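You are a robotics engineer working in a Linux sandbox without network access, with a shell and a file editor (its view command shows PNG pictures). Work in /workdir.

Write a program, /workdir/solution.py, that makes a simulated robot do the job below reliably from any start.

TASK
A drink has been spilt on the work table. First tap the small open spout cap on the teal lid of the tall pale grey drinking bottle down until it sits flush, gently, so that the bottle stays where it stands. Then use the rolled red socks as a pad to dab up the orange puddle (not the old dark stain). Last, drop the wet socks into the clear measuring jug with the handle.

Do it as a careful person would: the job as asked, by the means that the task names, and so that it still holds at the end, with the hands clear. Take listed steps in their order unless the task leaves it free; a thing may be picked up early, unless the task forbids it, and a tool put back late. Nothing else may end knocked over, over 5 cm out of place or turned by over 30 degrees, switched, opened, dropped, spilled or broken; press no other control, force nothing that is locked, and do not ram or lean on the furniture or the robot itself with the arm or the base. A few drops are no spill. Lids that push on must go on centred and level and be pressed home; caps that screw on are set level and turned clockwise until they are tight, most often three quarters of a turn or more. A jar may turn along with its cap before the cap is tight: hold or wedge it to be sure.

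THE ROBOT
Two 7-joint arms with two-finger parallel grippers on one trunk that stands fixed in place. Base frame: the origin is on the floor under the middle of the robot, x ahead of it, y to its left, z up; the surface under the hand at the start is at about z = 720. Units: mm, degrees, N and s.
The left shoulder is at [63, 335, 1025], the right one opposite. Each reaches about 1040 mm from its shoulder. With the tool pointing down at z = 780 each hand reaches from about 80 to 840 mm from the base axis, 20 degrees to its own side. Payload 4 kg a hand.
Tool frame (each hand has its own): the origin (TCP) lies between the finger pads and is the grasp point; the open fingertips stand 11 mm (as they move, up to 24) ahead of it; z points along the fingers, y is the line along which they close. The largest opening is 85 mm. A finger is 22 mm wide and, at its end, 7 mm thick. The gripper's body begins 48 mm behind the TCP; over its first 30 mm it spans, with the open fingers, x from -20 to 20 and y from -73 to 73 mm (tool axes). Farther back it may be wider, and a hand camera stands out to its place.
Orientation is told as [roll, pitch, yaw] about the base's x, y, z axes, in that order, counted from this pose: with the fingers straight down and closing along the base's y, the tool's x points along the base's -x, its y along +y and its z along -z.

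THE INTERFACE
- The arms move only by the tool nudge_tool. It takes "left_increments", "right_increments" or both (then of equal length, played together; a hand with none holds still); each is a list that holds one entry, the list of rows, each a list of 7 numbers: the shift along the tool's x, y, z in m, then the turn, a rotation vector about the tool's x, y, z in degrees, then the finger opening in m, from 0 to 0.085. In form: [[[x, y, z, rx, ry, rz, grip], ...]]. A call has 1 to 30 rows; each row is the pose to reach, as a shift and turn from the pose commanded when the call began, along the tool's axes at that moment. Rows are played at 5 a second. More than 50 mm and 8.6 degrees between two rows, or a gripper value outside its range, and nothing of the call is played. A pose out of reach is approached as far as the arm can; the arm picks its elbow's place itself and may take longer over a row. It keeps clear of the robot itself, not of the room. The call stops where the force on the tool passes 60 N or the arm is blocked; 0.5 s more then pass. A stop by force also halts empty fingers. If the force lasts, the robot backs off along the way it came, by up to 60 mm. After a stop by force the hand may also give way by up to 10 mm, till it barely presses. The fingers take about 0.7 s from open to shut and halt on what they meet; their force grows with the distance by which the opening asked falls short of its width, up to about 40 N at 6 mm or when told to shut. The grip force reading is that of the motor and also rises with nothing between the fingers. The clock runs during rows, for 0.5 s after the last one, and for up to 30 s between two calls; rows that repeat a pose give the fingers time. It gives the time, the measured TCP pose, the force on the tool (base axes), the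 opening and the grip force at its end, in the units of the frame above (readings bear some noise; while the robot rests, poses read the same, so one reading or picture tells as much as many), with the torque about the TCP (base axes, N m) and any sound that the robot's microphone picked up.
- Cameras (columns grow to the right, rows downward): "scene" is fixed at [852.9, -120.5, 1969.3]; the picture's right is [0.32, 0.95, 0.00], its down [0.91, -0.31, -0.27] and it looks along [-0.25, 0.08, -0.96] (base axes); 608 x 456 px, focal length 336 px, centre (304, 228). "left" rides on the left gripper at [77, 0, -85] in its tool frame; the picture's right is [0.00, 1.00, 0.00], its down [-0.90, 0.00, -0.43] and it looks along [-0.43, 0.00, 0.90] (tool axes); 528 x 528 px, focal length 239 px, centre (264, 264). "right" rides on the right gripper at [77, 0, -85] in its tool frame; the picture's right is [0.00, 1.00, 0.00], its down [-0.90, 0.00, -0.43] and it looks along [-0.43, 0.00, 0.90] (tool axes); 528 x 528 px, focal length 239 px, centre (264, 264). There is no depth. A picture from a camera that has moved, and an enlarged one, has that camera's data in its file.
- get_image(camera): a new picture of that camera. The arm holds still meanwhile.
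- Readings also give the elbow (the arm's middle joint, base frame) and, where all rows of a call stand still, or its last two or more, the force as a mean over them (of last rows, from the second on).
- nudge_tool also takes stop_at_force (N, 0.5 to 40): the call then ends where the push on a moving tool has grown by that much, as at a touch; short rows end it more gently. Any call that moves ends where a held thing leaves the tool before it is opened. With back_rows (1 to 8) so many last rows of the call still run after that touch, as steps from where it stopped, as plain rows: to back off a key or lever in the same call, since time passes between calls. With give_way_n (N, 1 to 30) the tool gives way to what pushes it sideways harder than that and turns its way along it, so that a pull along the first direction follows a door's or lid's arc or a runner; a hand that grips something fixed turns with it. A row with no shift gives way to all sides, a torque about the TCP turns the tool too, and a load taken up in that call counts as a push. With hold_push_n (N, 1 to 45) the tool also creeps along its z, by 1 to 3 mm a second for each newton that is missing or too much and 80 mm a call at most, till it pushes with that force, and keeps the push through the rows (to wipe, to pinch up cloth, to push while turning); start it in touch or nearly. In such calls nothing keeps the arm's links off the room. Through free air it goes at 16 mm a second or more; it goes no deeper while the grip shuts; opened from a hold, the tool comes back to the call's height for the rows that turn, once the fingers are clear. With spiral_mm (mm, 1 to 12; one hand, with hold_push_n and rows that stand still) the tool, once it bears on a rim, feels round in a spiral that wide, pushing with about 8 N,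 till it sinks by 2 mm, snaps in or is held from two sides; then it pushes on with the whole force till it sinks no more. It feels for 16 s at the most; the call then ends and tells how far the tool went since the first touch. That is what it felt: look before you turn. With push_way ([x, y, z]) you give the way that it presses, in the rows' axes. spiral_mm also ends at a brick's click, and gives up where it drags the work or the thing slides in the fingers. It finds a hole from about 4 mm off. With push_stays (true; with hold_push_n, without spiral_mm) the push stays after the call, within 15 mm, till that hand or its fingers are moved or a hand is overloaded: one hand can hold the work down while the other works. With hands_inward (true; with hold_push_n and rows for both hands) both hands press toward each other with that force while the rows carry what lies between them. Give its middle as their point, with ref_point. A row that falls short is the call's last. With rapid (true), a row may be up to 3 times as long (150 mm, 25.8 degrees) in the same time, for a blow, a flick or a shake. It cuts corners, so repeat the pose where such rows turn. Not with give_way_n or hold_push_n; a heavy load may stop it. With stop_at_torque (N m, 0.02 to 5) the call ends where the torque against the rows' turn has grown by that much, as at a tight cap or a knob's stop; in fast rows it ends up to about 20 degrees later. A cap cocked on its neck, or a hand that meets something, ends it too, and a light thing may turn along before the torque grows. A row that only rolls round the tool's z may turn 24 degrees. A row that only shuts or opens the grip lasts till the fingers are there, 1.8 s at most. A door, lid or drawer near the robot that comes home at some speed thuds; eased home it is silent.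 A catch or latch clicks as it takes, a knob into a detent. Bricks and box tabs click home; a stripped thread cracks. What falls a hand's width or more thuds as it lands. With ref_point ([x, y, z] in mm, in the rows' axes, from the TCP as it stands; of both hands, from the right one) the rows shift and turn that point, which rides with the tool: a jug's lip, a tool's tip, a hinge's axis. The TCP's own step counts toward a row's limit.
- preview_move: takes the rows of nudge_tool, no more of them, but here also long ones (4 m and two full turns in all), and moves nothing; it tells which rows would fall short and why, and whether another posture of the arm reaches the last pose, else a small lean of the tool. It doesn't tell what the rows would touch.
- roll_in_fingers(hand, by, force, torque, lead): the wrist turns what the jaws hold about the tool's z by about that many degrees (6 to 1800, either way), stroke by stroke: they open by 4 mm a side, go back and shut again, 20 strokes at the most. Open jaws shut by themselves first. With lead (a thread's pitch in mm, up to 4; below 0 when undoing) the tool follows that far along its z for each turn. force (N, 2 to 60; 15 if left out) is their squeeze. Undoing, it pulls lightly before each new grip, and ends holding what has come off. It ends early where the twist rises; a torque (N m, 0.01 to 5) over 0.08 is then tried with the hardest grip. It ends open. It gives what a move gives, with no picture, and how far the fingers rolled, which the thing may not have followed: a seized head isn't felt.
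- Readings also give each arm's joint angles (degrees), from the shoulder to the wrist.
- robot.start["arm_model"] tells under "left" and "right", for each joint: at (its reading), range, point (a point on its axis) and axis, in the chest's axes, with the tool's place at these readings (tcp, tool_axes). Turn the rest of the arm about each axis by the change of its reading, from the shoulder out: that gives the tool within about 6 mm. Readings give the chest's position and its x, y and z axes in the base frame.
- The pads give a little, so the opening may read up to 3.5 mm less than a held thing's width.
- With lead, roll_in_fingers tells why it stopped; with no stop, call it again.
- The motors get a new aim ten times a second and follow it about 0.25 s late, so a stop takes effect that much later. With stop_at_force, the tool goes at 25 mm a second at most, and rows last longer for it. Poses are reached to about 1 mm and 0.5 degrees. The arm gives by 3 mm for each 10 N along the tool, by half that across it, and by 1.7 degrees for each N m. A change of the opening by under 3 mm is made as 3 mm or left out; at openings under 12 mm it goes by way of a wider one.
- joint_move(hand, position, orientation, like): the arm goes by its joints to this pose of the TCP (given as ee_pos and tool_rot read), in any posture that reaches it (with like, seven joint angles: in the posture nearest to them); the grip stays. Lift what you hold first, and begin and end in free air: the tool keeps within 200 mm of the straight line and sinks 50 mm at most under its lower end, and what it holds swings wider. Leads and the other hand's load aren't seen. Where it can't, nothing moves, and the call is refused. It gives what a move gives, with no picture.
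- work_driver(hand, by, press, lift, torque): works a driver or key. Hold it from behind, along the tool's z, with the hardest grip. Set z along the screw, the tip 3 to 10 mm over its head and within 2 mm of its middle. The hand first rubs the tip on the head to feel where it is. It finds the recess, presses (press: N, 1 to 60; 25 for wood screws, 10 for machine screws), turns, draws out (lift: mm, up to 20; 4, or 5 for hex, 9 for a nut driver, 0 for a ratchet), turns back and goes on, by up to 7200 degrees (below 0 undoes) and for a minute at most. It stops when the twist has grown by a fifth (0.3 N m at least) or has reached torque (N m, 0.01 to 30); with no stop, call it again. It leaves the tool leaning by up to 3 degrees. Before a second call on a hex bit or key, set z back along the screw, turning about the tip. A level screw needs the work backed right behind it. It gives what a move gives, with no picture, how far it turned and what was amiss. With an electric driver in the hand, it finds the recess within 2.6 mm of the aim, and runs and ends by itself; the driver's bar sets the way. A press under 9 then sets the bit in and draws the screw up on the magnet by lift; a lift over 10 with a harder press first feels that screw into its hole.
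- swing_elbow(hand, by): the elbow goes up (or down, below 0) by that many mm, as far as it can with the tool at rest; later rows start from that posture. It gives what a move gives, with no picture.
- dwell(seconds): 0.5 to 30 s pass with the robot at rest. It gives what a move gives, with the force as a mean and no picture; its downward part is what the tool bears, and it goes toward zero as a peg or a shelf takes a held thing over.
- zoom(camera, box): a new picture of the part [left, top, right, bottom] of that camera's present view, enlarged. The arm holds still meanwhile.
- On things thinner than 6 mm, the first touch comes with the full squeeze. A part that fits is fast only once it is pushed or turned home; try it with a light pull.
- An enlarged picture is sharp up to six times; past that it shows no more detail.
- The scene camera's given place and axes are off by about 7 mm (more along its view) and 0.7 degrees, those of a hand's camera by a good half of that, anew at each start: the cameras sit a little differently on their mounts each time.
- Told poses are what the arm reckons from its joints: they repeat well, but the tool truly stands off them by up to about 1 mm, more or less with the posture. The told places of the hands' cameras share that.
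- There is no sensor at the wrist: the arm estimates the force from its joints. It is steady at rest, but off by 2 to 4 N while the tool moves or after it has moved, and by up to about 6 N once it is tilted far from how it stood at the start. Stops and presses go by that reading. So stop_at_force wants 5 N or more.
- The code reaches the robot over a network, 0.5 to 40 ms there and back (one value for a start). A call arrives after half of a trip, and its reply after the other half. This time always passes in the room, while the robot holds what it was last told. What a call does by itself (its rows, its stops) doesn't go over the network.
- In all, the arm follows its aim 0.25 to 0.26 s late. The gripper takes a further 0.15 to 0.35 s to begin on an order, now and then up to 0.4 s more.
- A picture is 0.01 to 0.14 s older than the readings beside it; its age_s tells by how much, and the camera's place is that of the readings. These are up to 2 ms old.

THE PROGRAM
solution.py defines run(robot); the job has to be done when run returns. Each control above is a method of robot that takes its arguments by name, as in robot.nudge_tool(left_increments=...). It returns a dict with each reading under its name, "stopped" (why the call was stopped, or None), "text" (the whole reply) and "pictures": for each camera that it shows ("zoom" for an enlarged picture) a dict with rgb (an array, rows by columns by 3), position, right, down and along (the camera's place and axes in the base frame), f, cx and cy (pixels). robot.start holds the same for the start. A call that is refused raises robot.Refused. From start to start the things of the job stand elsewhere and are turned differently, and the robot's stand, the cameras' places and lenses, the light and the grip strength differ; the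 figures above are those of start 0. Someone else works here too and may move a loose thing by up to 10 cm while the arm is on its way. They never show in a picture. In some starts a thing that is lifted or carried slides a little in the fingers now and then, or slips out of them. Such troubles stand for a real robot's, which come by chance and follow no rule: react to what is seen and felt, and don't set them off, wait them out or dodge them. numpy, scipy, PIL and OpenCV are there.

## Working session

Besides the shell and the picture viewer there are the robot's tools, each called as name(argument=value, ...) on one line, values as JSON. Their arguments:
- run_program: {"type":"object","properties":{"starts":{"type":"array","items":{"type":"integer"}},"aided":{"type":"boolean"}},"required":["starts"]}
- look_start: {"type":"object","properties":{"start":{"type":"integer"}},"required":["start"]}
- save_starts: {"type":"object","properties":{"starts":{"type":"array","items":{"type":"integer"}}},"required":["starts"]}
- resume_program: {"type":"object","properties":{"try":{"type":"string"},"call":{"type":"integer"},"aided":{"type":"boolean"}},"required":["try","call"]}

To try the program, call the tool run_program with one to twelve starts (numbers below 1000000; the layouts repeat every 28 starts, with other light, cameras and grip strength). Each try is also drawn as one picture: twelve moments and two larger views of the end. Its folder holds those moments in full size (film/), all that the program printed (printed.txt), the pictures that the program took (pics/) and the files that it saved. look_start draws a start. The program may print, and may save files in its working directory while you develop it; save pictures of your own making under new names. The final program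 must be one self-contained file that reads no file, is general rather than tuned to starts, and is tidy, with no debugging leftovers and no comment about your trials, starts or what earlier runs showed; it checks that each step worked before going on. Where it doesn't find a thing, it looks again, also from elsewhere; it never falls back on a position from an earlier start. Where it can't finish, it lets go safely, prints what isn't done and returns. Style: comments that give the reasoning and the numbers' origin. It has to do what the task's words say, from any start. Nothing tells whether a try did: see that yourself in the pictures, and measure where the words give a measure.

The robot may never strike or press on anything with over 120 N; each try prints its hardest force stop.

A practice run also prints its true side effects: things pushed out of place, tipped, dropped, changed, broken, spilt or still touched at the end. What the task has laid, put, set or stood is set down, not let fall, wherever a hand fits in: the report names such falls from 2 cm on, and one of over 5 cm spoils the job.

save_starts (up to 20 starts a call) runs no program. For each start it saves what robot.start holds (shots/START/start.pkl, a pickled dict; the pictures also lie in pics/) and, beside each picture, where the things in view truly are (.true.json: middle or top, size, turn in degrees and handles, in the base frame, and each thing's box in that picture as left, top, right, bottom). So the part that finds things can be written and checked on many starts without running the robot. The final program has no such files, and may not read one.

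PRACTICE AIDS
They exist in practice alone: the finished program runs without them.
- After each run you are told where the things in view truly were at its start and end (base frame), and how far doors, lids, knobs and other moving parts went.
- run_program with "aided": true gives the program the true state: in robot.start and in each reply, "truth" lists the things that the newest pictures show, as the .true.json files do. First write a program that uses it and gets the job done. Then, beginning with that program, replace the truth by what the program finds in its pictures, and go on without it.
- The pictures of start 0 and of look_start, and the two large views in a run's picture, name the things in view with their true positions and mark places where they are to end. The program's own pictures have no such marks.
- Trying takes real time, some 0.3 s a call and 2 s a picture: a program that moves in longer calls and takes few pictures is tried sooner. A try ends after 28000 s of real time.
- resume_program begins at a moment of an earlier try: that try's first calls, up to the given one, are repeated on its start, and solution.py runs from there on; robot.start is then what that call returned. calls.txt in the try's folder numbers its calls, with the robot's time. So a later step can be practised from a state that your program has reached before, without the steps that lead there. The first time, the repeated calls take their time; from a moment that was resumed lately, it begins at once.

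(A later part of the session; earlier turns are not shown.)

View /workdir/pics/sc0.png

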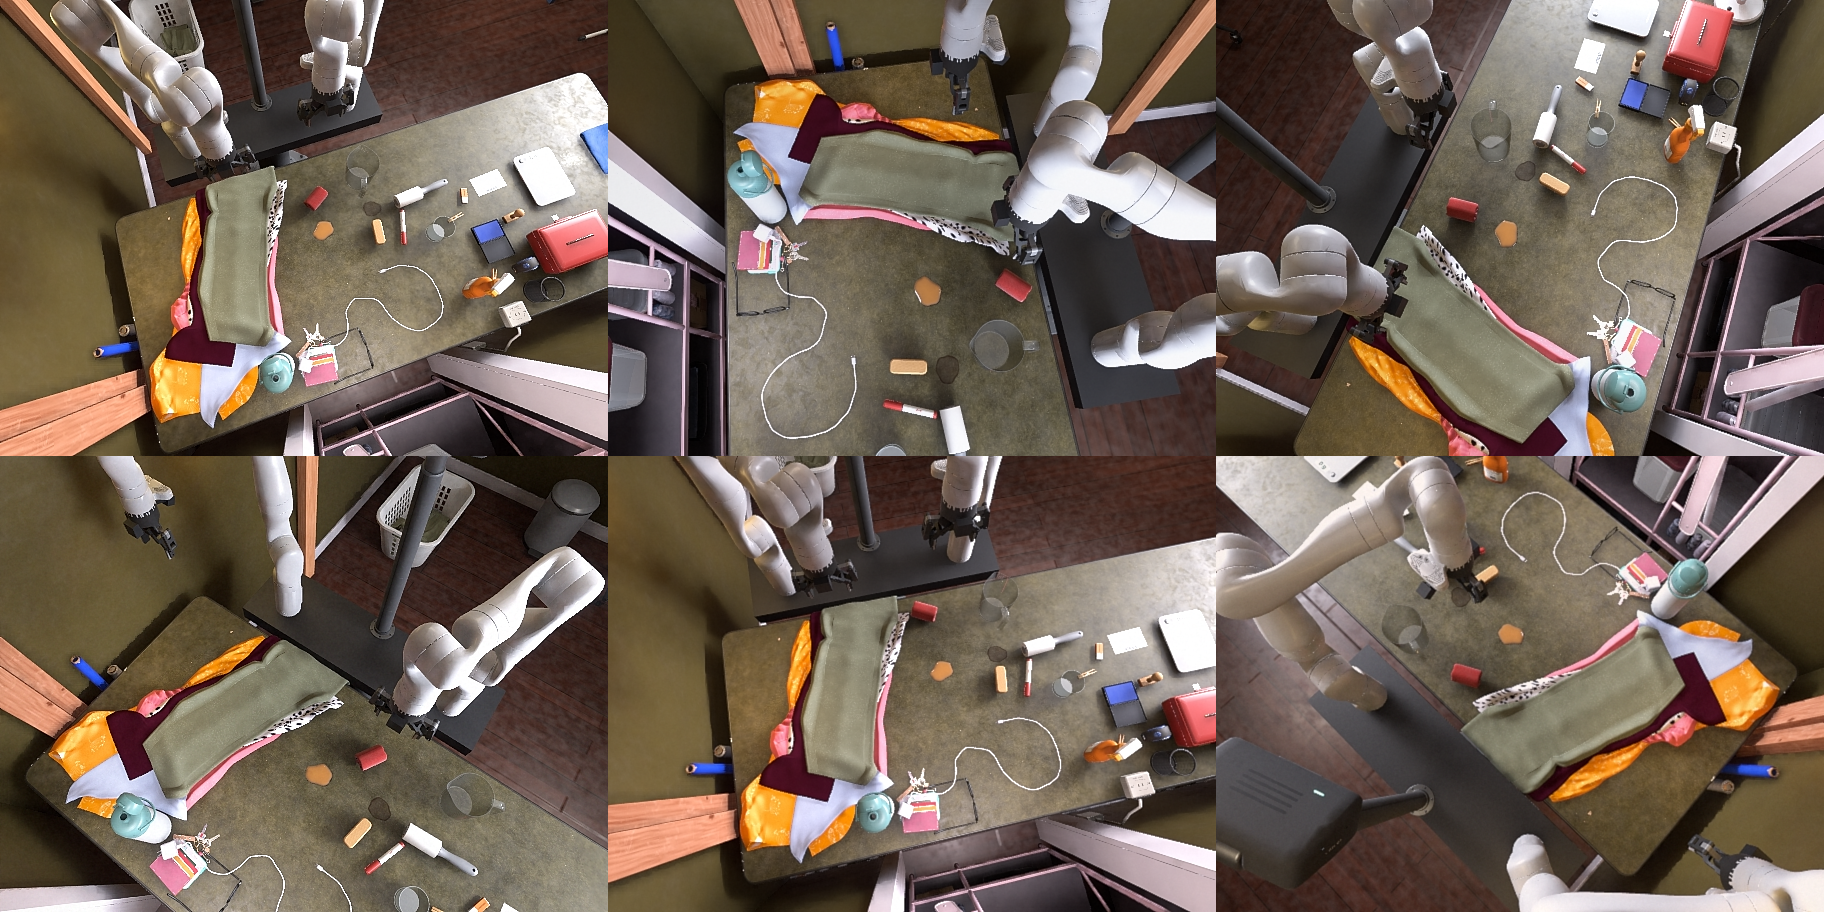

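View /workdir/pics/sc6.png

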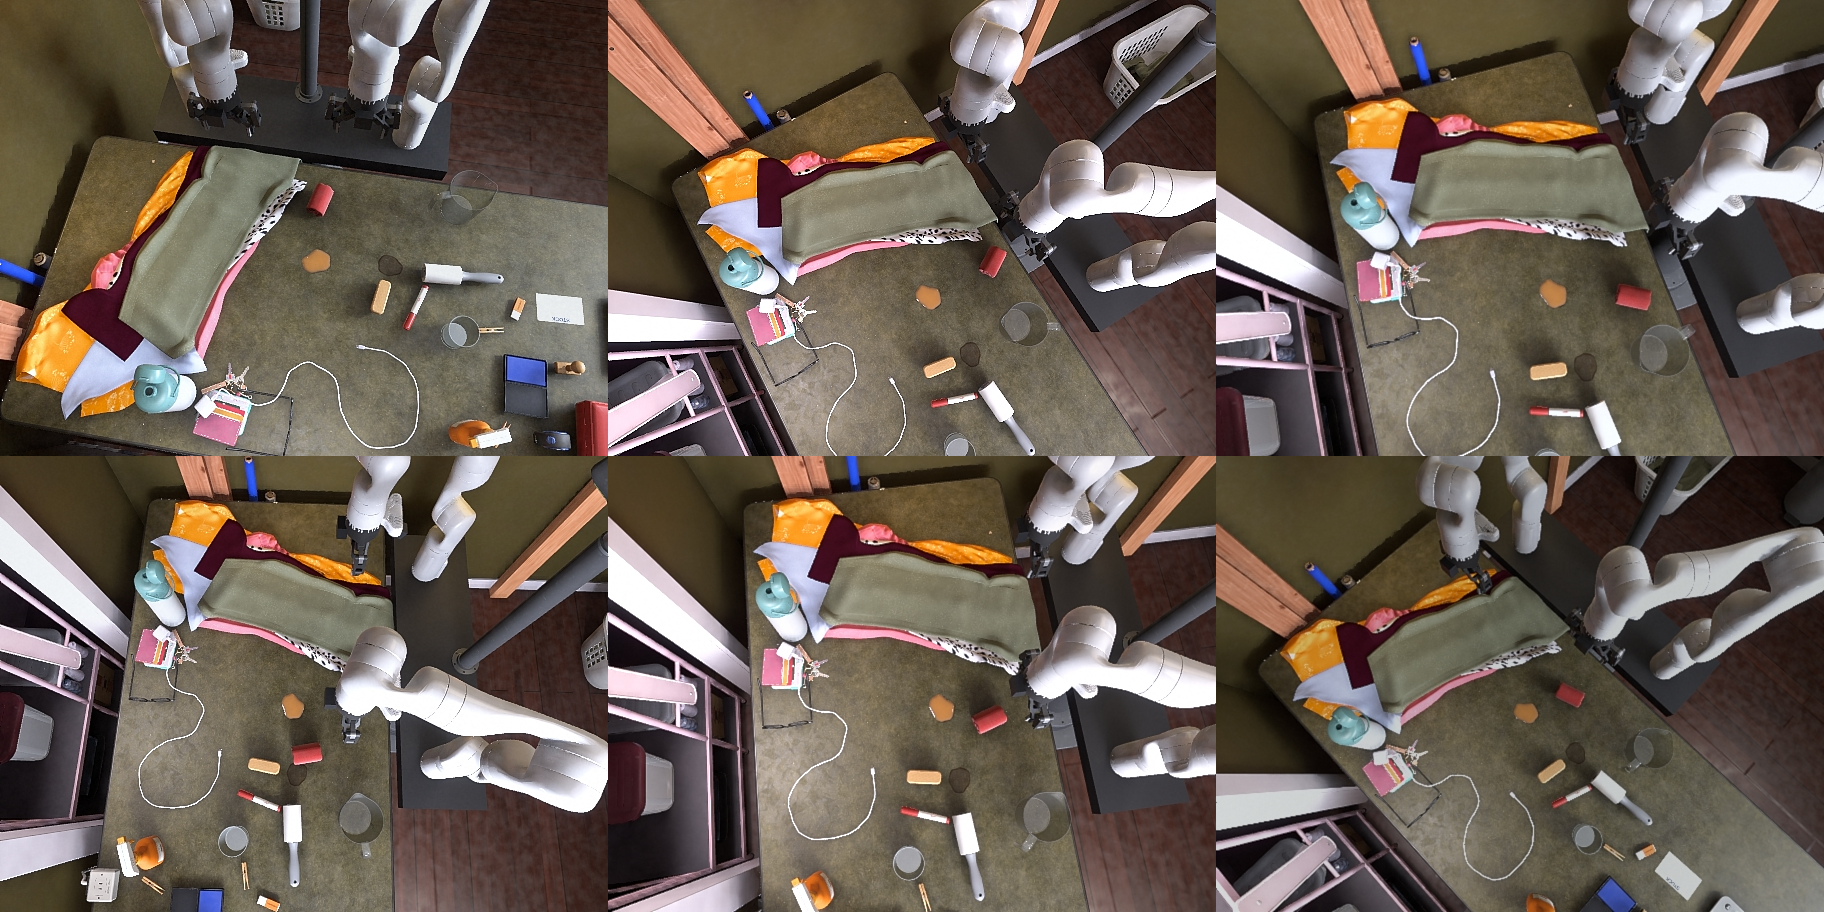

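```bash
mkdir -p /workdir/dev; cd /workdir; cat > dev/lib.py <<'E'
import numpy as np, cv2, pickle
from scipy.spatial.transform import Rotation as Rot
from PIL import Image
R0=np.diag([-1.,1,-1])
def rot(r,p,y): return Rot.from_euler('xyz',[r,p,y],degrees=True).as_matrix()@R0
def rpy(R): return Rot.from_matrix(R@R0).as_euler('xyz',degrees=True).tolist()
class Arm:
    def __init__(s,robot,h):
        s.r=robot; s.h=h; s.read(robot.start); s.grip=min(85,s.w)
    def read(s,o):
        h=s.h; s.o=o
        s.p=np.array(o[h+'_ee_pos'],float); s.R=rot(*o[h+'_tool_rot']); s.w=o[h+'_width']; s.F=np.array(o[h+'_force']); s.q=o[h+'_joint angles']
    def rows(s,way,step=40,turn=7):
        rows=[]; p,R=s.p,s.R
        for p1,R1 in way:
            p1=np.array(p1,float)
            rv=Rot.from_matrix(R.T@R1).as_rotvec()
            n=max(1,int(np.ceil(max(np.linalg.norm(p1-p)/step,np.degrees(np.linalg.norm(rv))/turn))))
            for i in range(1,n+1):
                rows.append((p+(p1-p)*i/n,R@Rot.from_rotvec(rv*i/n).as_matrix()))
            p,R=p1,R1
        return rows
    def play(s,poses,grip=None,**k):
        if grip is not None: s.grip=grip
        for i in range(0,len(poses),30):
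            rows=[[*(s.R.T@(p-s.p)/1000),*Rot.from_matrix(s.R.T@R).as_rotvec(degrees=True),s.grip/1000] for p,R in poses[i:i+30]]
            rows=[[float(x) for x in r] for r in rows]
            o=s.r.nudge_tool(**{s.h+'_increments':[rows]},**k); s.read(o)
            if o['stopped']: break
        print('  ',s.h,'t',o['clock'],'want',np.round(poses[-1][0],1),'at',s.p,o[s.h+'_tool_rot'],'F',s.F,'w',s.w,o[s.h+'_finger_force'],'q',s.q,o['stopped'], list(o.get('pictures',{})))
        return o
    def go(s,p,R=None,grip=None,step=40,**k):
        return s.play(s.rows([(p,s.R if R is None else R)],step),grip,**k)
    def jm(s,p,R,like=None):
        k={} if like is None else {'like':like}
        o=s.r.joint_move(hand=s.h,position=[float(x) for x in p],orientation=rpy(R),**k); s.read(o)
        print('  jm',s.h,'t',o['clock'],'at',s.p,o[s.h+'_tool_rot'],'q',s.q,o['stopped'])
        return o
def proj(c,P):
    d=np.asarray(P,float)-c['position']; z=d@c['along']
    return np.stack([c['cx']+c['f']*(d@c['right'])/z,c['cy']+c['f']*(d@c['down'])/z],-1)
def zoom(robot,name,c,P,r):
    u,v=proj(c,P); h=r*c['f']/((np.asarray(P)-c['position'])@c['along'])
    H,W=c['rgb'].shape[:2]
    o=robot.zoom(camera=name,box=[int(max(0,u-h)),int(max(0,v-h)),int(min(W,u+h)),int(min(H,v+h))])
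    return o
def truth(o,n):
    t=o['truth']
    if isinstance(t,dict): t=t.get('things',t)
    for x in t:
        if x['name']==n: return x
E
cat dev/lib.py > solution.py; cat >> solution.py <<'E'
def run(robot):
    o=robot.start
    print(o['truth'])
    cap=truth(o,'spout cap'); P=np.array(cap['pivot'])
    z=zoom(robot,'scene',o['pictures']['scene'],P,110); print(z['text'], {k:(v.shape if k=='rgb' else v) for k,v in z['pictures']['zoom'].items()})
    a=Arm(robot,'right')
    a.jm(P+[-200,0,120],rot(0,60,180))
    o=robot.get_image(camera='right'); print(o['text'])
    zoom(robot,'right',o['pictures']['right'],P+[20,0,0],90)
    o=a.go(P+[-100,0,50],rot(0,60,180),grip=0); print(o['text'])
    o=robot.get_image(camera='right')
    zoom(robot,'right',o['pictures']['right'],P+[20,0,0],90)
    o=a.go(P+[-120,-160,30],rot(0,90,180+45))
    o=robot.get_image(camera='right')
    zoom(robot,'right',o['pictures']['right'],P+[20,0,0],90)
    b=Arm(robot,'left')
    b.jm(P+[-130,230,60],rot(0,90,180-45))
    o=robot.get_image(camera='left')
    zoom(robot,'left',o['pictures']['left'],P+[20,0,0],90)
E
```

```text
(no output)
```

run_program(starts=[0], aided=true)

```text
start 0: the program ran to its end; ended at 21 s after 13 calls; force stops 0; side effects: none; picture: runs/003_start0/film.png
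truly, at the start (base frame, mm): spout cap middle [922.0, -240.0, 1012.0], turned to 80.0 degrees (shut 0.0, open 130.0); rolled socks middle [431.0, 74.0, 750.0], turned -58.0 degrees; measuring jug middle [407.0, 257.0, 792.0], turned -18.0 degrees; pocket skirt middle [438.0, -265.0, 726.0], its own corners [[226.0, -40.0, 690.0], [231.0, -293.0, 658.0], [799.0, -452.0, 730.0], [842.0, -233.0, 741.0]], 100% lying open
truly, at the end (base frame, mm): spout cap middle [922.0, -240.0, 1012.0], turned to 80.0 degrees (shut 0.0, open 130.0); rolled socks middle [431.0, 74.0, 750.0], turned -58.0 degrees; measuring jug middle [407.0, 257.0, 792.0], turned -18.0 degrees; carry loop middle [926.0, -240.0, 933.0], turned to -0.0 degrees (shut 0.0, open 130.0); bottle lid middle [960.0, -240.0, 952.0], turned 90.0 degrees; water bottle middle [960.0, -240.0, 826.0], turned 90.0 degrees; arm sleeve middle [915.0, -368.0, 728.0], its own corners [[836.0, -233.0, 735.0], [851.0, -485.0, 725.0], [1069.0, -517.0, 722.0], [893.0, -186.0, 721.0]], 100% lying open; floral skirt middle [620.0, -434.0, 723.0], its own corners [[332.0, -202.0, 721.0], [287.0, -409.0, 721.0], [997.0, -677.0, 721.0], [982.0, -344.0, 721.0]], 100% lying open; jersey skirt middle [660.0, -371.0, 729.0], its own corners [[467.0, -119.0, 721.0], [639.0, -552.0, 727.0], [782.0, -526.0, 723.0], [878.0, -207.0, 721.0]], 100% lying open; left temple middle [928.0, -27.0, 728.0], turned to -0.0 degrees (shut 0.0, open 90.0); door key middle [900.0, -91.0, 721.0], turned to -0.0 degrees (shut -50.0, open 50.0); house key middle [898.0, -120.0, 724.0], turned to -0.0 degrees (shut -50.0, open 50.0); bunch of keys middle [930.0, -90.0, 724.0], turned -90.0 degrees; charger lead plug middle [960.0, -148.0, 752.0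], turned -124.0 degrees; pair of glasses middle [998.0, 55.0, 740.0], turned -90.0 degrees; leather key strap middle [934.0, -156.0, 732.0], turned to -0.8 degrees (shut -25.0, open 90.0)
truly, parts that move: spout cap turns from 0 (shut) to 130 (open) degrees: 80 at the start, 80 to 80 on the way, 80 at the end; carry loop turns from 0 (shut) to 130 (open) degrees: -0 at the start, -0 to -0 on the way, -0 at the end; leather key strap turns from -25 (shut) to 90 (open) degrees: -0.8 at the start, -0.8 to -0.8 on the way, -0.8 at the end; house key turns from -50 (shut) to 50 (open) degrees: -0 at the start, -0 to -0 on the way, -0 at the end; door key turns from -50 (shut) to 50 (open) degrees: -0 at the start, -0 to -0 on the way, -0 at the end; left temple turns from 0 (shut) to 90 (open) degrees: -0 at the start, -0 to -0 on the way, -0 at the end
: [929.0, -240.0, 979.0], 'now': 80.0, 'shut_open': [0.0, 130.0]}, {'name': 'rolled socks', 'centre': [431.0, 74.0, 750.0], 'size': [85.0, 70.0, 59.0], 'yaw': -58.0, 'tilt': 0, 'foot_top_z': [720.0, 779.0]}, {'name': 'measuring jug', 'centre': [407.0, 257.0, 792.0], 'size': [173.0, 120.0, 145.0], 'yaw': -18.0, 'tilt': 0, 'foot_top_z': [720.0, 865.0], 'handles': [[483.0, 233.0, 800.0]]}, {'name': 'pocket skirt', 'centre': [438.0, -265.0, 726.0], 'corners': [[880.0, -278.0, 731.0], [222.0, -41.0, 689.0], [216.0, -310.0, 700.0], [799.0, -452.0, 730.0]], 'top_z': 755.0, 'own_corners': [[226.0, -40.0, 690.0], [231.0, -293.0, 658.0], [799.0, -452.0, 730.0], [842.0, -233.0, 741.0]], 'lies_open': 1.0}]
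5.77 times; it has an f, cx and cy of its own {'position': array([ 852.9, -120.5, 1969.3]), 'right': array([0.3169, 0.9485, 0.    ]), 'down': array([ 0.9144, -0.3055, -0.2656]), 'along': array([-0.2519,  0.0842, -0.9641]), 'f': 1940.2, 'cx': 494.5, 'cy': -542.6, 'age_s': 0.121, 'rgb': (456, 608, 3)}
  jm right t 6.5 at [ 728.5 -240.  1099. ] [0.2, 60.0, -179.9] q [33.8, 21.1, 28.7, 102.8, -47.2, -1.2, 35.3] None
taken
   right t 8.4 want [ 829. -240. 1029.] at [ 829.8 -239.7 1028.8] [-0.4, 60.0, 179.6] F [-2.6 -0.2 -1.3] w 0.0 31.8 q [16.8, 36.7, 11.0, 88.3, -42.5, -5.1, 32.5] None []
clock: 8.4
left_ee_pos: [360.7, 106.3, 1177.2]
left_tool_rot: [0.0, -0.1, -0.1]
left_force: [0.9, 0.1, 1.1]
left_wrist_torque: [-0.08, 0.25, 0.06]
left_width: 85.1
left_finger_force: 0.1
left_joint angles: [32.0, 8.9, -5.6, 72.8, 0.9, 98.3, 142.7]
left_elbow: [116.9, 301.0, 1441.0]
right_ee_pos: [829.8, -239.7, 1028.8]
right_tool_rot: [-0.4, 60.0, 179.6]
right_force: [-2.6, -0.2, -1.3]
right_wrist_torque: [0.03, -0.18, -0.04]
right_width: 0.0
right_finger_force: 31.8
right_joint angles: [16.8, 36.7, 11.0, 88.3, -42.5, -5.1, 32.5]
right_elbow: [302.9, -262.0, 1361.0]
right joints allow a turn about the tool's z of: [340.0, -350.0]
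chest position: [0.2, 0.0, 1024.9]
chest axes: [[1.0, 0.0, 0.0], [0.0, 1.0, 0.0], [0.0, 0.0, 1.0]]
   right t 11.9 want [ 809. -400. 1009.] at [ 808.7 -398.9 1009.7] [69.4, 89.9, -65.5] F [-1.2 -0.7 -4.1] w 0.0 31.7 q [-55.5, 98.9, -101.0, 69.0, 23.0, 33.8, 77.5] None []
solution.py:68: UserWarning: Gimbal lock detected. Setting third angle to zero since it is not possible to uniquely determine all angles.
  b.jm(P+[-130,230,60],rot(0,90,180-45))
  jm left t 21.0 at [ 799.3   -9.4 1039.3] [63.4, 90.0, -161.6] q [13.7, 52.3, 1.3, 87.9, 38.9, -57.6, -24.7] None
```

```bash
cd /workdir; ls runs/003_start0 runs/003_start0/*/; cat runs/003_start0/calls.txt; cat > dev/mont.py <<'E'
import sys
from PIL import Image
def mont(fs,out,n=3,sc=1.0):
    ims=[Image.open(f).convert('RGB') if isinstance(f,str) else Image.fromarray(f) for f in fs]
    ims=[i.resize((int(i.width*sc),int(i.height*sc)),Image.LANCZOS) for i in ims]
    w=max(i.width for i in ims);h=max(i.height for i in ims)
    m=Image.new('RGB',(w*min(n,len(ims)),h*((len(ims)+n-1)//n)))
    for k,i in enumerate(ims): m.paste(i,(w*(k%n),h*(k//n)))
    m.save(out)
if __name__=='__main__':
    mont(sys.argv[4:],sys.argv[1],int(sys.argv[2]),float(sys.argv[3]))
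E
python3 dev/mont.py pics/m.png 3 1 $(ls runs/003_start0/pics/*.png | grep -v 000_)
```

```text
runs/003_start0:
calls.txt
film
film.png
pics
printed.txt
solution.py

runs/003_start0/film/:
00_0s.png
01_0s.png
02_7s.png
03_7s.png
04_7s.png
05_12s.png
06_12s.png
07_21s.png
08_21s.png
09_21s.png
10_21s.png
11_21s.png

runs/003_start0/pics/:
000_left.json
000_left.png
000_right.json
000_right.png
000_scene.json
000_scene.png
001_zoom.json
001_zoom.png
004_right.json
004_right.png
005_zoom.json
005_zoom.png
007_right.json
007_right.png
008_zoom.json
008_zoom.png
011_right.json
011_right.png
012_zoom.json
012_zoom.png
015_left.json
015_left.png
016_zoom.json
016_zoom.png
1 0.0 s zoom
2 6.5 s joint_move
3 6.5 s get_image
4 6.6 s zoom
5 8.4 s nudge_tool
6 8.4 s get_image
7 8.4 s zoom
8 11.9 s nudge_tool
9 11.9 s get_image
10 11.9 s zoom
11 21.0 s joint_move
12 21.1 s get_image
13 21.1 s zoom
```

View /workdir/pics/m.png

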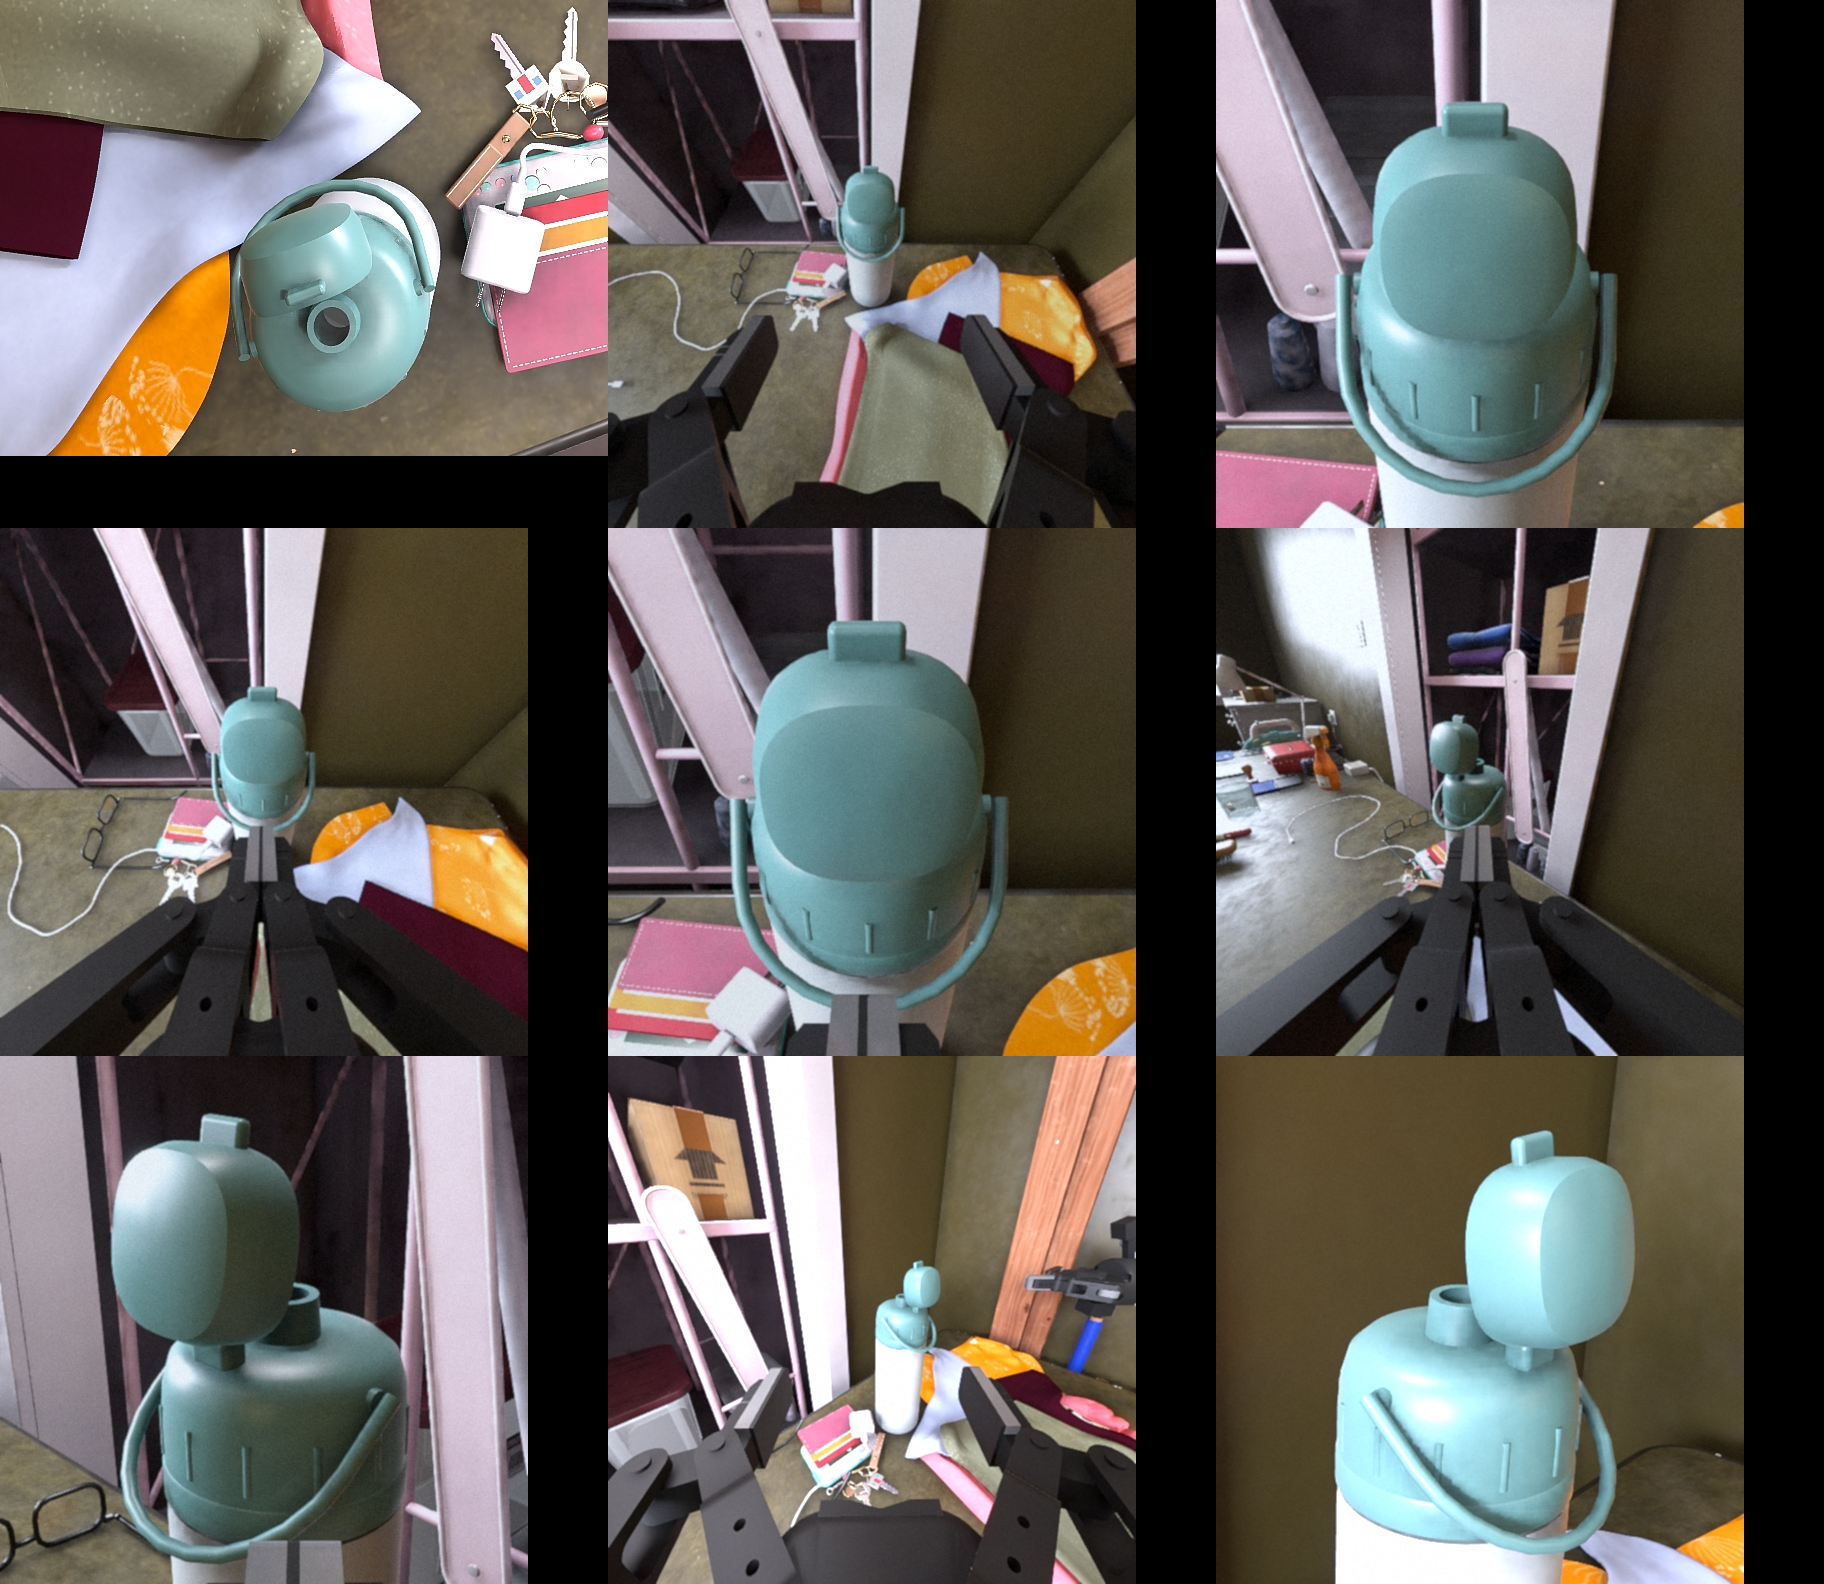

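```bash
cd /workdir; cat dev/lib.py > solution.py; cat >> solution.py <<'E'
def run(robot):
    o=robot.start
    S=np.array(truth(o,'rolled socks')['centre']); J=np.array(truth(o,'measuring jug')['centre'])
    zoom(robot,'scene',o['pictures']['scene'],S+[50,0,0],130)
    zoom(robot,'scene',o['pictures']['scene'],J,130)
    b=Arm(robot,'left')
    b.go([S[0]+20,S[1],900],rot(0,0,0))
    o=robot.get_image(camera='left')
    print([ (t['name'],t['centre']) for t in o['truth']])
    zoom(robot,'left',o['pictures']['left'],S,70)
    zoom(robot,'left',o['pictures']['left'],[530,65,720],70)
    b.go([J[0],J[1],1000],rot(0,0,0))
    o=robot.get_image(camera='left')
    zoom(robot,'left',o['pictures']['left'],J,110)
    b.go([J[0]-100,J[1],950],rot(0,-25,0))
    o=robot.get_image(camera='left')
    zoom(robot,'left',o['pictures']['left'],J,110)
    a=Arm(robot,'right')
    a.go([S[0],S[1]-130,850],rot(40,0,-90) if 0 else Rot.from_euler('z',90,degrees=True).as_matrix()@rot(0,-30,0))
    o=robot.get_image(camera='right')
    zoom(robot,'right',o['pictures']['right'],S,70)
    zoom(robot,'right',o['pictures']['right'],J,110)
E
```

```text
(no output)
```

run_program(starts=[0], aided=true)

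```text
start 0: the program ran to its end; ended at 10 s after 16 calls; force stops 0; side effects: none; picture: runs/004_start0/film.png
truly, at the start (base frame, mm): spout cap middle [922.0, -240.0, 1012.0], turned to 80.0 degrees (shut 0.0, open 130.0); rolled socks middle [431.0, 74.0, 750.0], turned -58.0 degrees; measuring jug middle [407.0, 257.0, 792.0], turned -18.0 degrees; pocket skirt middle [438.0, -265.0, 726.0], its own corners [[226.0, -40.0, 690.0], [231.0, -293.0, 658.0], [799.0, -452.0, 730.0], [842.0, -233.0, 741.0]], 100% lying open
truly, at the end (base frame, mm): spout cap middle [922.0, -240.0, 1012.0], turned to 80.0 degrees (shut 0.0, open 130.0); rolled socks middle [431.0, 74.0, 750.0], turned -58.0 degrees; measuring jug middle [407.0, 257.0, 792.0], turned -18.0 degrees; pocket skirt middle [438.0, -265.0, 726.0], its own corners [[226.0, -40.0, 690.0], [231.0, -293.0, 658.0], [799.0, -452.0, 730.0], [842.0, -233.0, 741.0]], 100% lying open; spotted skirt middle [506.0, -250.0, 727.0], its own corners [[307.0, -11.0, 721.0], [265.0, -277.0, 721.0], [730.0, -508.0, 729.0], [815.0, -297.0, 732.0]], 100% lying open; lint roller middle [535.0, 470.0, 746.0], turned -86.0 degrees; maroon skirt middle [456.0, -360.0, 724.0], its own corners [[229.0, -184.0, 685.0], [232.0, -336.0, 673.0], [805.0, -615.0, 726.0], [884.0, -401.0, 726.0]], 100% lying open; jersey skirt middle [660.0, -371.0, 729.0], its own corners [[467.0, -119.0, 721.0], [639.0, -552.0, 727.0], [782.0, -526.0, 723.0], [878.0, -207.0, 721.0]], 100% lying open; small scrubbing brush middle [630.0, 250.0, 737.0], turned -10.0 degrees; marker pen middle [640.0, 350.0, 729.0], turned -20.0 degrees
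truly, parts that move: spout cap turns from 0 (shut) to 130 (open) degrees: 80 at the start, 80 to 80 on the way, 80 at the end
   left t 2.3 want [451.  74. 900.] at [450.4  74.2 899.3] [0.0, 0.0, -0.1] F [0.9 0.7 0. ] w 85.1 0.0 q [30.0, 30.1, -4.6, 95.1, 2.8, 54.9, 144.6] None []
[('spout cap', [922.0, -240.0, 1012.0]), ('rolled socks', [431.0, 74.0, 750.0]), ('measuring jug', [407.0, 257.0, 792.0]), ('small scrubbing brush', [630.0, 250.0, 737.0]), ('marker pen', [640.0, 350.0, 729.0]), ('pocket skirt', [438.0, -265.0, 726.0]), ('free lead plug', [770.0, 211.0, 723.0]), ('spotted skirt', [506.0, -250.0, 727.0]), ('lint roller', [535.0, 470.0, 746.0])]
   left t 4.3 want [ 407.  257. 1000.] at [ 407.2  257.1 1000.5] [-0.1, -0.1, -0.1] F [ 1.9 -0.5 -0.6] w 85.1 0.1 q [8.7, 9.4, -3.3, 105.0, 0.5, 65.4, 167.9] None []
   left t 5.6 want [307. 257. 950.] at [306.5 256.5 949.8] [0.1, -25.0, 0.2] F [ 0.3 -0.5  0.1] w 85.1 0.0 q [10.3, -14.5, -16.1, 143.7, 15.0, 28.6, 141.2] None []
   right t 9.4 want [431. -56. 850.] at [431.3 -57.9 855.7] [0.5, -29.8, 88.0] F [ 1.9  1.1 -1.9] w 85.1 0.0 q [-21.2, 95.6, -114.1, 114.6, 87.1, 84.5, 175.3] None []
```

```bash
cd /workdir; python3 dev/mont.py pics/m.png 4 0.85 $(ls runs/004_start0/pics/*.png | grep -v 000_)
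```

```text
(no output)
```

View /workdir/pics/m.png

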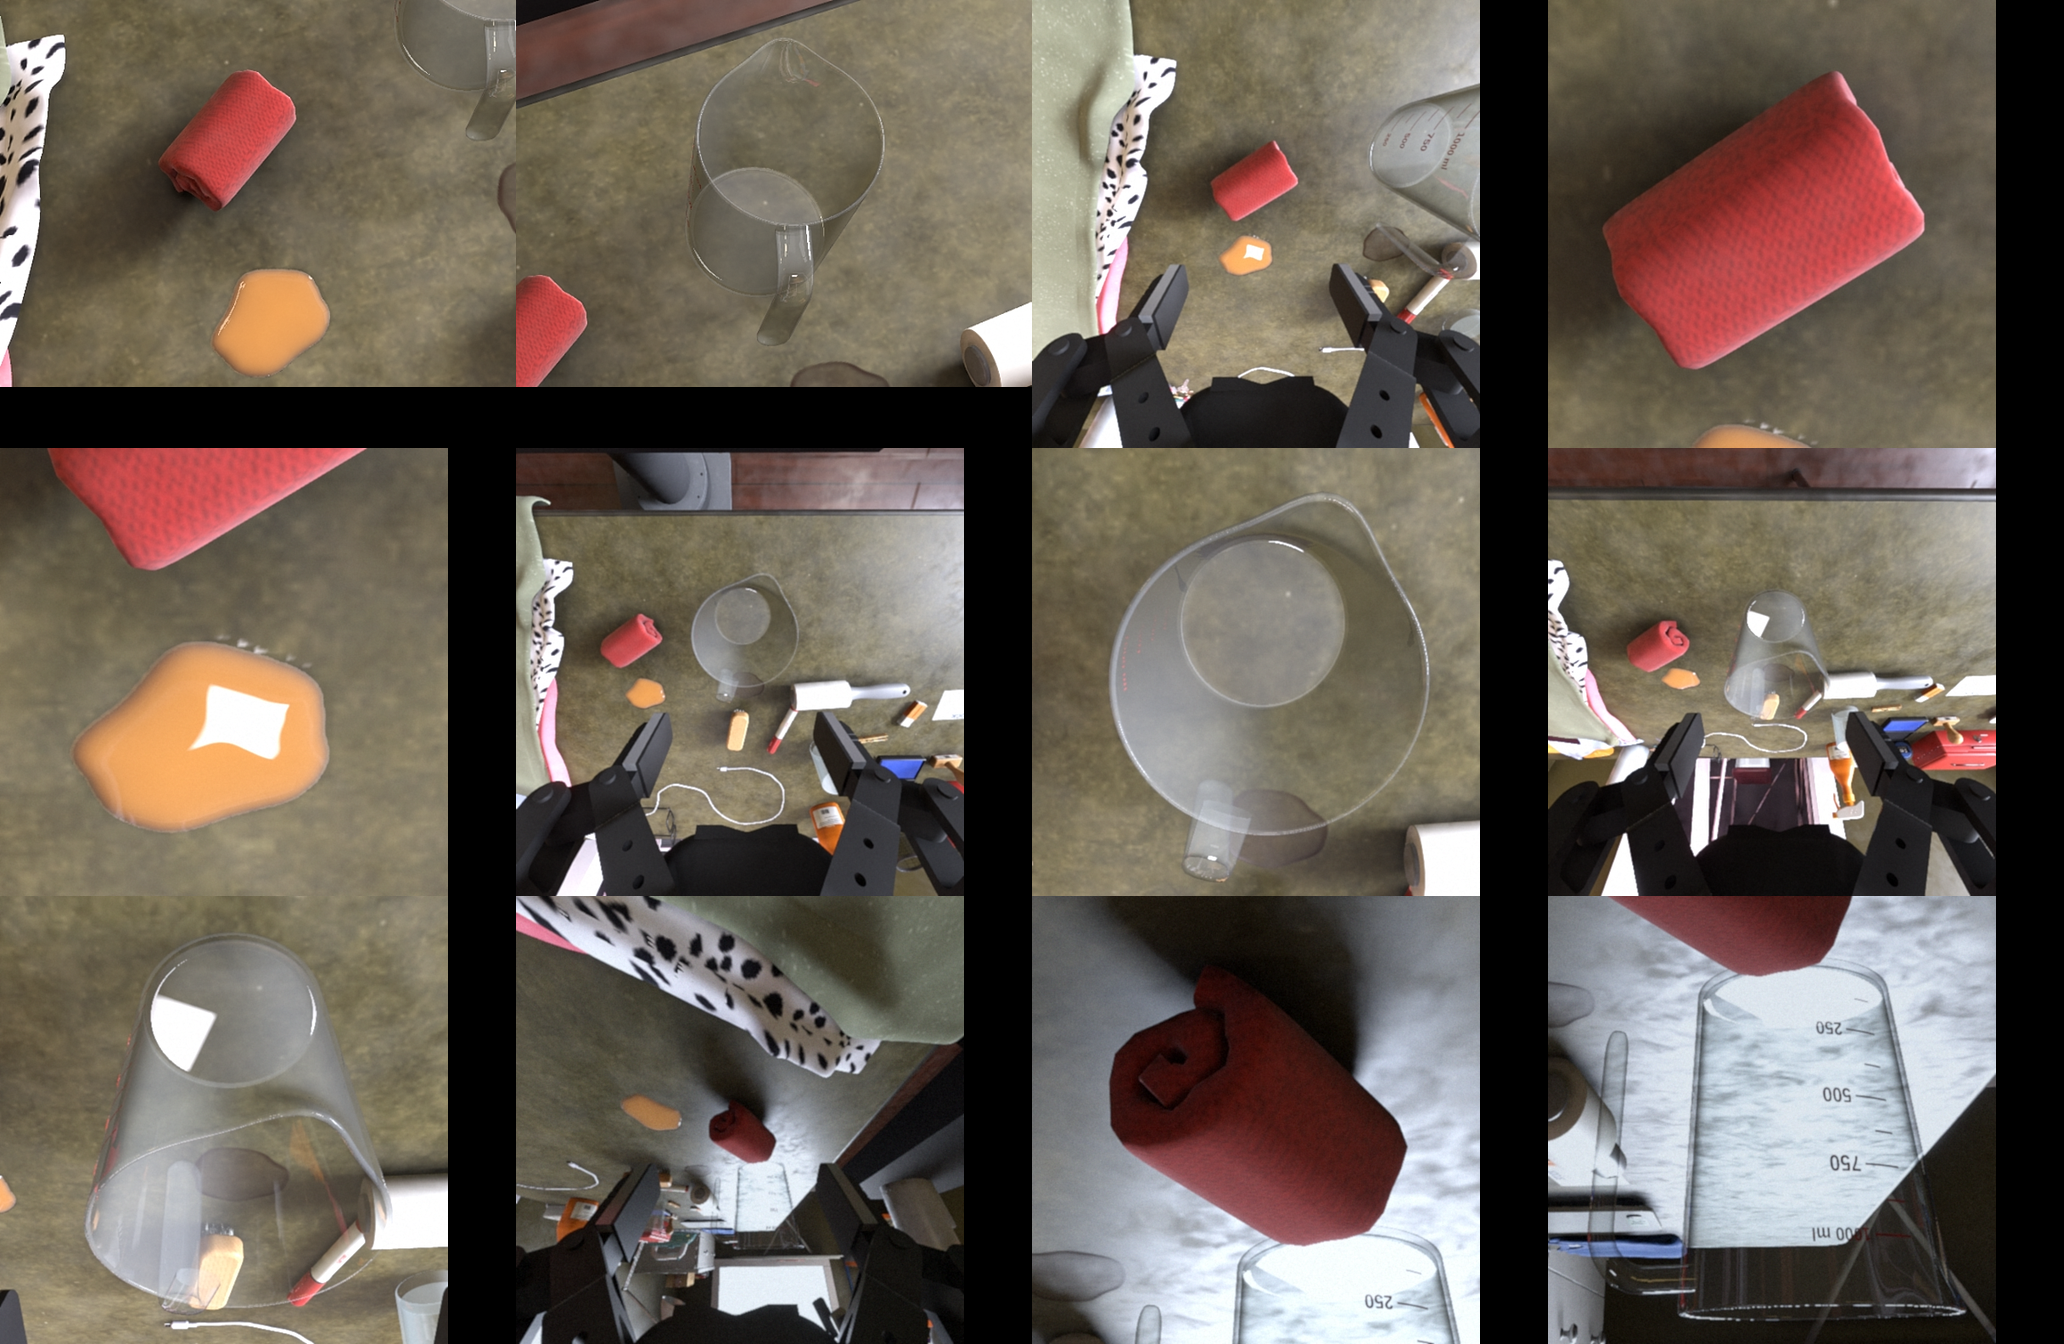

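```bash
cd /workdir; cat dev/lib.py > solution.py; cat >> solution.py <<'E'
def run(robot):
    o=robot.start
    cap=truth(o,'spout cap'); P=np.array(cap['pivot'])
    a=Arm(robot,'right'); b=Arm(robot,'left')
    b.jm(P+[-50,250,60],rot(0,80,180-70))
    R=rot(0,60,180)
    a.jm(P+[-200,0,120],R)
    a.go(a.p,grip=0)
    def look():
        o=robot.get_image(camera='left')
        print([(t['name'],t['centre'],t.get('now'),t.get('tilt'),t.get('size')) for t in o['truth'] if t['name'] in('spout cap','water bottle','bottle lid')])
        zoom(robot,'left',o['pictures']['left'],P+[20,0,10],90)
    look()
    def tcp(th,s,gap=0):
        t=np.radians(th); d=np.array([np.cos(t),0,np.sin(t)]); n=np.array([-np.sin(t),0,np.cos(t)])
        tip=P+d*s+n*(26+gap+11*abs(n@R[:,0]))
        return tip-24*R[:,2]
    a.go(tcp(80,48,25),R)
    for ths in ([80,75,70],[65,60,55,50],[45,40,35,30],[25,20,15,10],[7,5]):
        a.play(a.rows([(tcp(t,36+12*t/80),R) for t in ths],step=4))
        look()
    a.play(a.rows([(tcp(0,36,-8),R)],step=2),stop_at_force=8)
    print(a.o['text'])
    look()
    a.go(a.p+[0,0,30])
    a.go(P+[-150,0,100])
    look()
    o=robot.get_image(camera='right')
    zoom(robot,'right',o['pictures']['right'],P+[20,0,0],90)
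E
```

```text
(no output)
```

run_program(starts=[0], aided=true)

```text
start 0: the program ran to its end; ended at 26 s after 30 calls; force stops 0; side effects: none; picture: runs/005_start0/film.png
truly, at the start (base frame, mm): spout cap middle [922.0, -240.0, 1012.0], turned to 80.0 degrees (shut 0.0, open 130.0); rolled socks middle [431.0, 74.0, 750.0], turned -58.0 degrees; measuring jug middle [407.0, 257.0, 792.0], turned -18.0 degrees; pocket skirt middle [438.0, -265.0, 726.0], its own corners [[226.0, -40.0, 690.0], [231.0, -293.0, 658.0], [799.0, -452.0, 730.0], [842.0, -233.0, 741.0]], 100% lying open
truly, at the end (base frame, mm): spout cap middle [960.0, -240.0, 991.0], turned to -0.0 degrees (shut 0.0, open 130.0); rolled socks middle [431.0, 74.0, 750.0], turned -58.0 degrees; measuring jug middle [407.0, 257.0, 792.0], turned -18.0 degrees; carry loop middle [926.0, -240.0, 933.0], turned to -0.0 degrees (shut 0.0, open 130.0); bottle lid middle [960.0, -240.0, 952.0], turned 90.0 degrees; left temple middle [928.0, -27.0, 728.0], turned to -0.0 degrees (shut 0.0, open 90.0); water bottle middle [960.0, -240.0, 826.0], turned 90.0 degrees; pair of glasses middle [998.0, 55.0, 740.0], turned -90.0 degrees; door key middle [900.0, -91.0, 721.0], turned to -0.0 degrees (shut -50.0, open 50.0); bunch of keys middle [930.0, -90.0, 724.0], turned -90.0 degrees; charger lead plug middle [960.0, -148.0, 752.0], turned -124.0 degrees; house key middle [898.0, -120.0, 724.0], turned to -0.0 degrees (shut -50.0, open 50.0); charger middle [987.0, -167.0, 752.0], turned -124.0 degrees; gift card middle [989.0, -121.0, 731.0], turned -96.0 degrees; leather key strap middle [934.0, -156.0, 732.0], turned to -0.8 degrees (shut -25.0, open 90.0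); floral card case middle [987.0, -119.0, 725.0], turned -96.0 degrees
truly, parts that move: spout cap turns from 0 (shut) to 130 (open) degrees: 80 at the start, -0 to 80 on the way, -0 at the end; carry loop turns from 0 (shut) to 130 (open) degrees: -0 at the start, -0 to -0 on the way, -0 at the end; left temple turns from 0 (shut) to 90 (open) degrees: -0 at the start, -0 to -0 on the way, -0 at the end; door key turns from -50 (shut) to 50 (open) degrees: -0 at the start, -0 to -0 on the way, -0 at the end; house key turns from -50 (shut) to 50 (open) degrees: -0 at the start, -0 to -0 on the way, -0 at the end; leather key strap turns from -25 (shut) to 90 (open) degrees: -0.8 at the start, -0.8 to -0.8 on the way, -0.8 at the end
0]), ('water bottle', [960.0, -240.0, 826.0], None, 0, [86.0, 86.0, 213.0])]
   right t 20.6 want [ 939.2 -240.  1031.4] at [ 939.4 -239.3 1031.6] [-0.2, 60.3, 179.8] F [-1.6  2.1 -1.1] w 0.0 32.1 q [21.2, 51.9, 29.7, 61.2, -47.0, 13.4, 25.1] None []
[('spout cap', [957.0, -240.0, 997.0], 11.5, None, None), ('bottle lid', [960.0, -240.0, 952.0], None, 0, [86.0, 86.0, 72.0]), ('water bottle', [960.0, -240.0, 826.0], None, 0, [86.0, 86.0, 213.0])]
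   right t 21.6 want [ 941.8 -240.  1029.1] at [ 941.4 -240.3 1029.4] [0.3, 59.9, -179.8] F [-1.8  2.  -1.9] w 0.0 32.0 q [21.5, 52.5, 30.8, 60.2, -46.7, 14.4, 24.2] None []
[('spout cap', [959.0, -240.0, 995.0], 7.6, None, None), ('bottle lid', [960.0, -240.0, 952.0], None, 0, [86.0, 86.0, 72.0]), ('water bottle', [960.0, -240.0, 826.0], None, 0, [86.0, 86.0, 213.0])]
   right t 23.3 want [ 944.2 -240.  1018.5] at [ 944.3 -240.3 1025.2] [-0.2, 60.4, 179.7] F [-2.6  0.9  4.1] w 0.0 29.7 q [20.9, 52.9, 29.5, 60.4, -47.0, 12.9, 24.8] None []
clock: 23.3
left_ee_pos: [878.9, 10.2, 1039.2]
left_tool_rot: [0.2, 80.2, 110.1]
left_force: [0.3, 1.3, 0.7]
left_wrist_torque: [-0.05, 0.13, -0.18]
left_width: 85.1
left_finger_force: 0.0
left_joint angles: [-1.8, 76.1, -26.5, 23.6, -56.9, 60.8, 92.9]
left_elbow: [467.0, 349.1, 1129.1]
right_ee_pos: [944.3, -240.3, 1025.2]
right_tool_rot: [-0.2, 60.4, 179.7]
right_force: [-2.6, 0.9, 4.1]
right_wrist_torque: [-0.16, -0.17, -0.25]
right_width: 0.0
right_finger_force: 29.7
right_joint angles: [20.9, 52.9, 29.5, 60.4, -47.0, 12.9, 24.8]
right_elbow: [377.0, -214.9, 1275.9]
right joints allow a turn about the tool's z of: [210.0, -230.0]
chest position: [0.0, 0.0, 1024.9]
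chest axes: [[1.0, 0.0, 0.0002], [0.0, 1.0, 0.0], [-0.0002, 0.0, 1.0]]
heard: click
[('spout cap', [961.0, -240.0, 991.0], -0.0, None, None), ('bottle lid', [961.0, -240.0, 952.0], None, 0, [86.0, 86.0, 72.0]), ('water bottle', [960.0, -240.0, 827.0], None, 0, [86.0, 86.0, 213.0])]
   right t 24.2 want [ 944.3 -240.3 1055.2] at [ 944.5 -239.3 1048.5] [-0.2, 59.8, 179.8] F [-2.1  1.3 -2.1] w 0.0 32.2 q [22.7, 52.6, 35.2, 57.7, -48.2, 18.5, 22.8] None []
   right t 25.7 want [ 779. -240. 1079.] at [ 778.3 -240.3 1079.5] [-0.1, 60.0, 179.8] F [-1.5  0.9 -2.5] w 0.0 31.6 q [25.9, 27.8, 21.7, 95.2, -45.2, -0.9, 33.2] None []
[('spout cap', [960.0, -240.0, 991.0], -0.0, None, None), ('bottle lid', [960.0, -240.0, 952.0], None, 0, [86.0, 86.0, 72.0]), ('water bottle', [960.0, -240.0, 826.0], None, 0, [86.0, 86.0, 213.0])]
```

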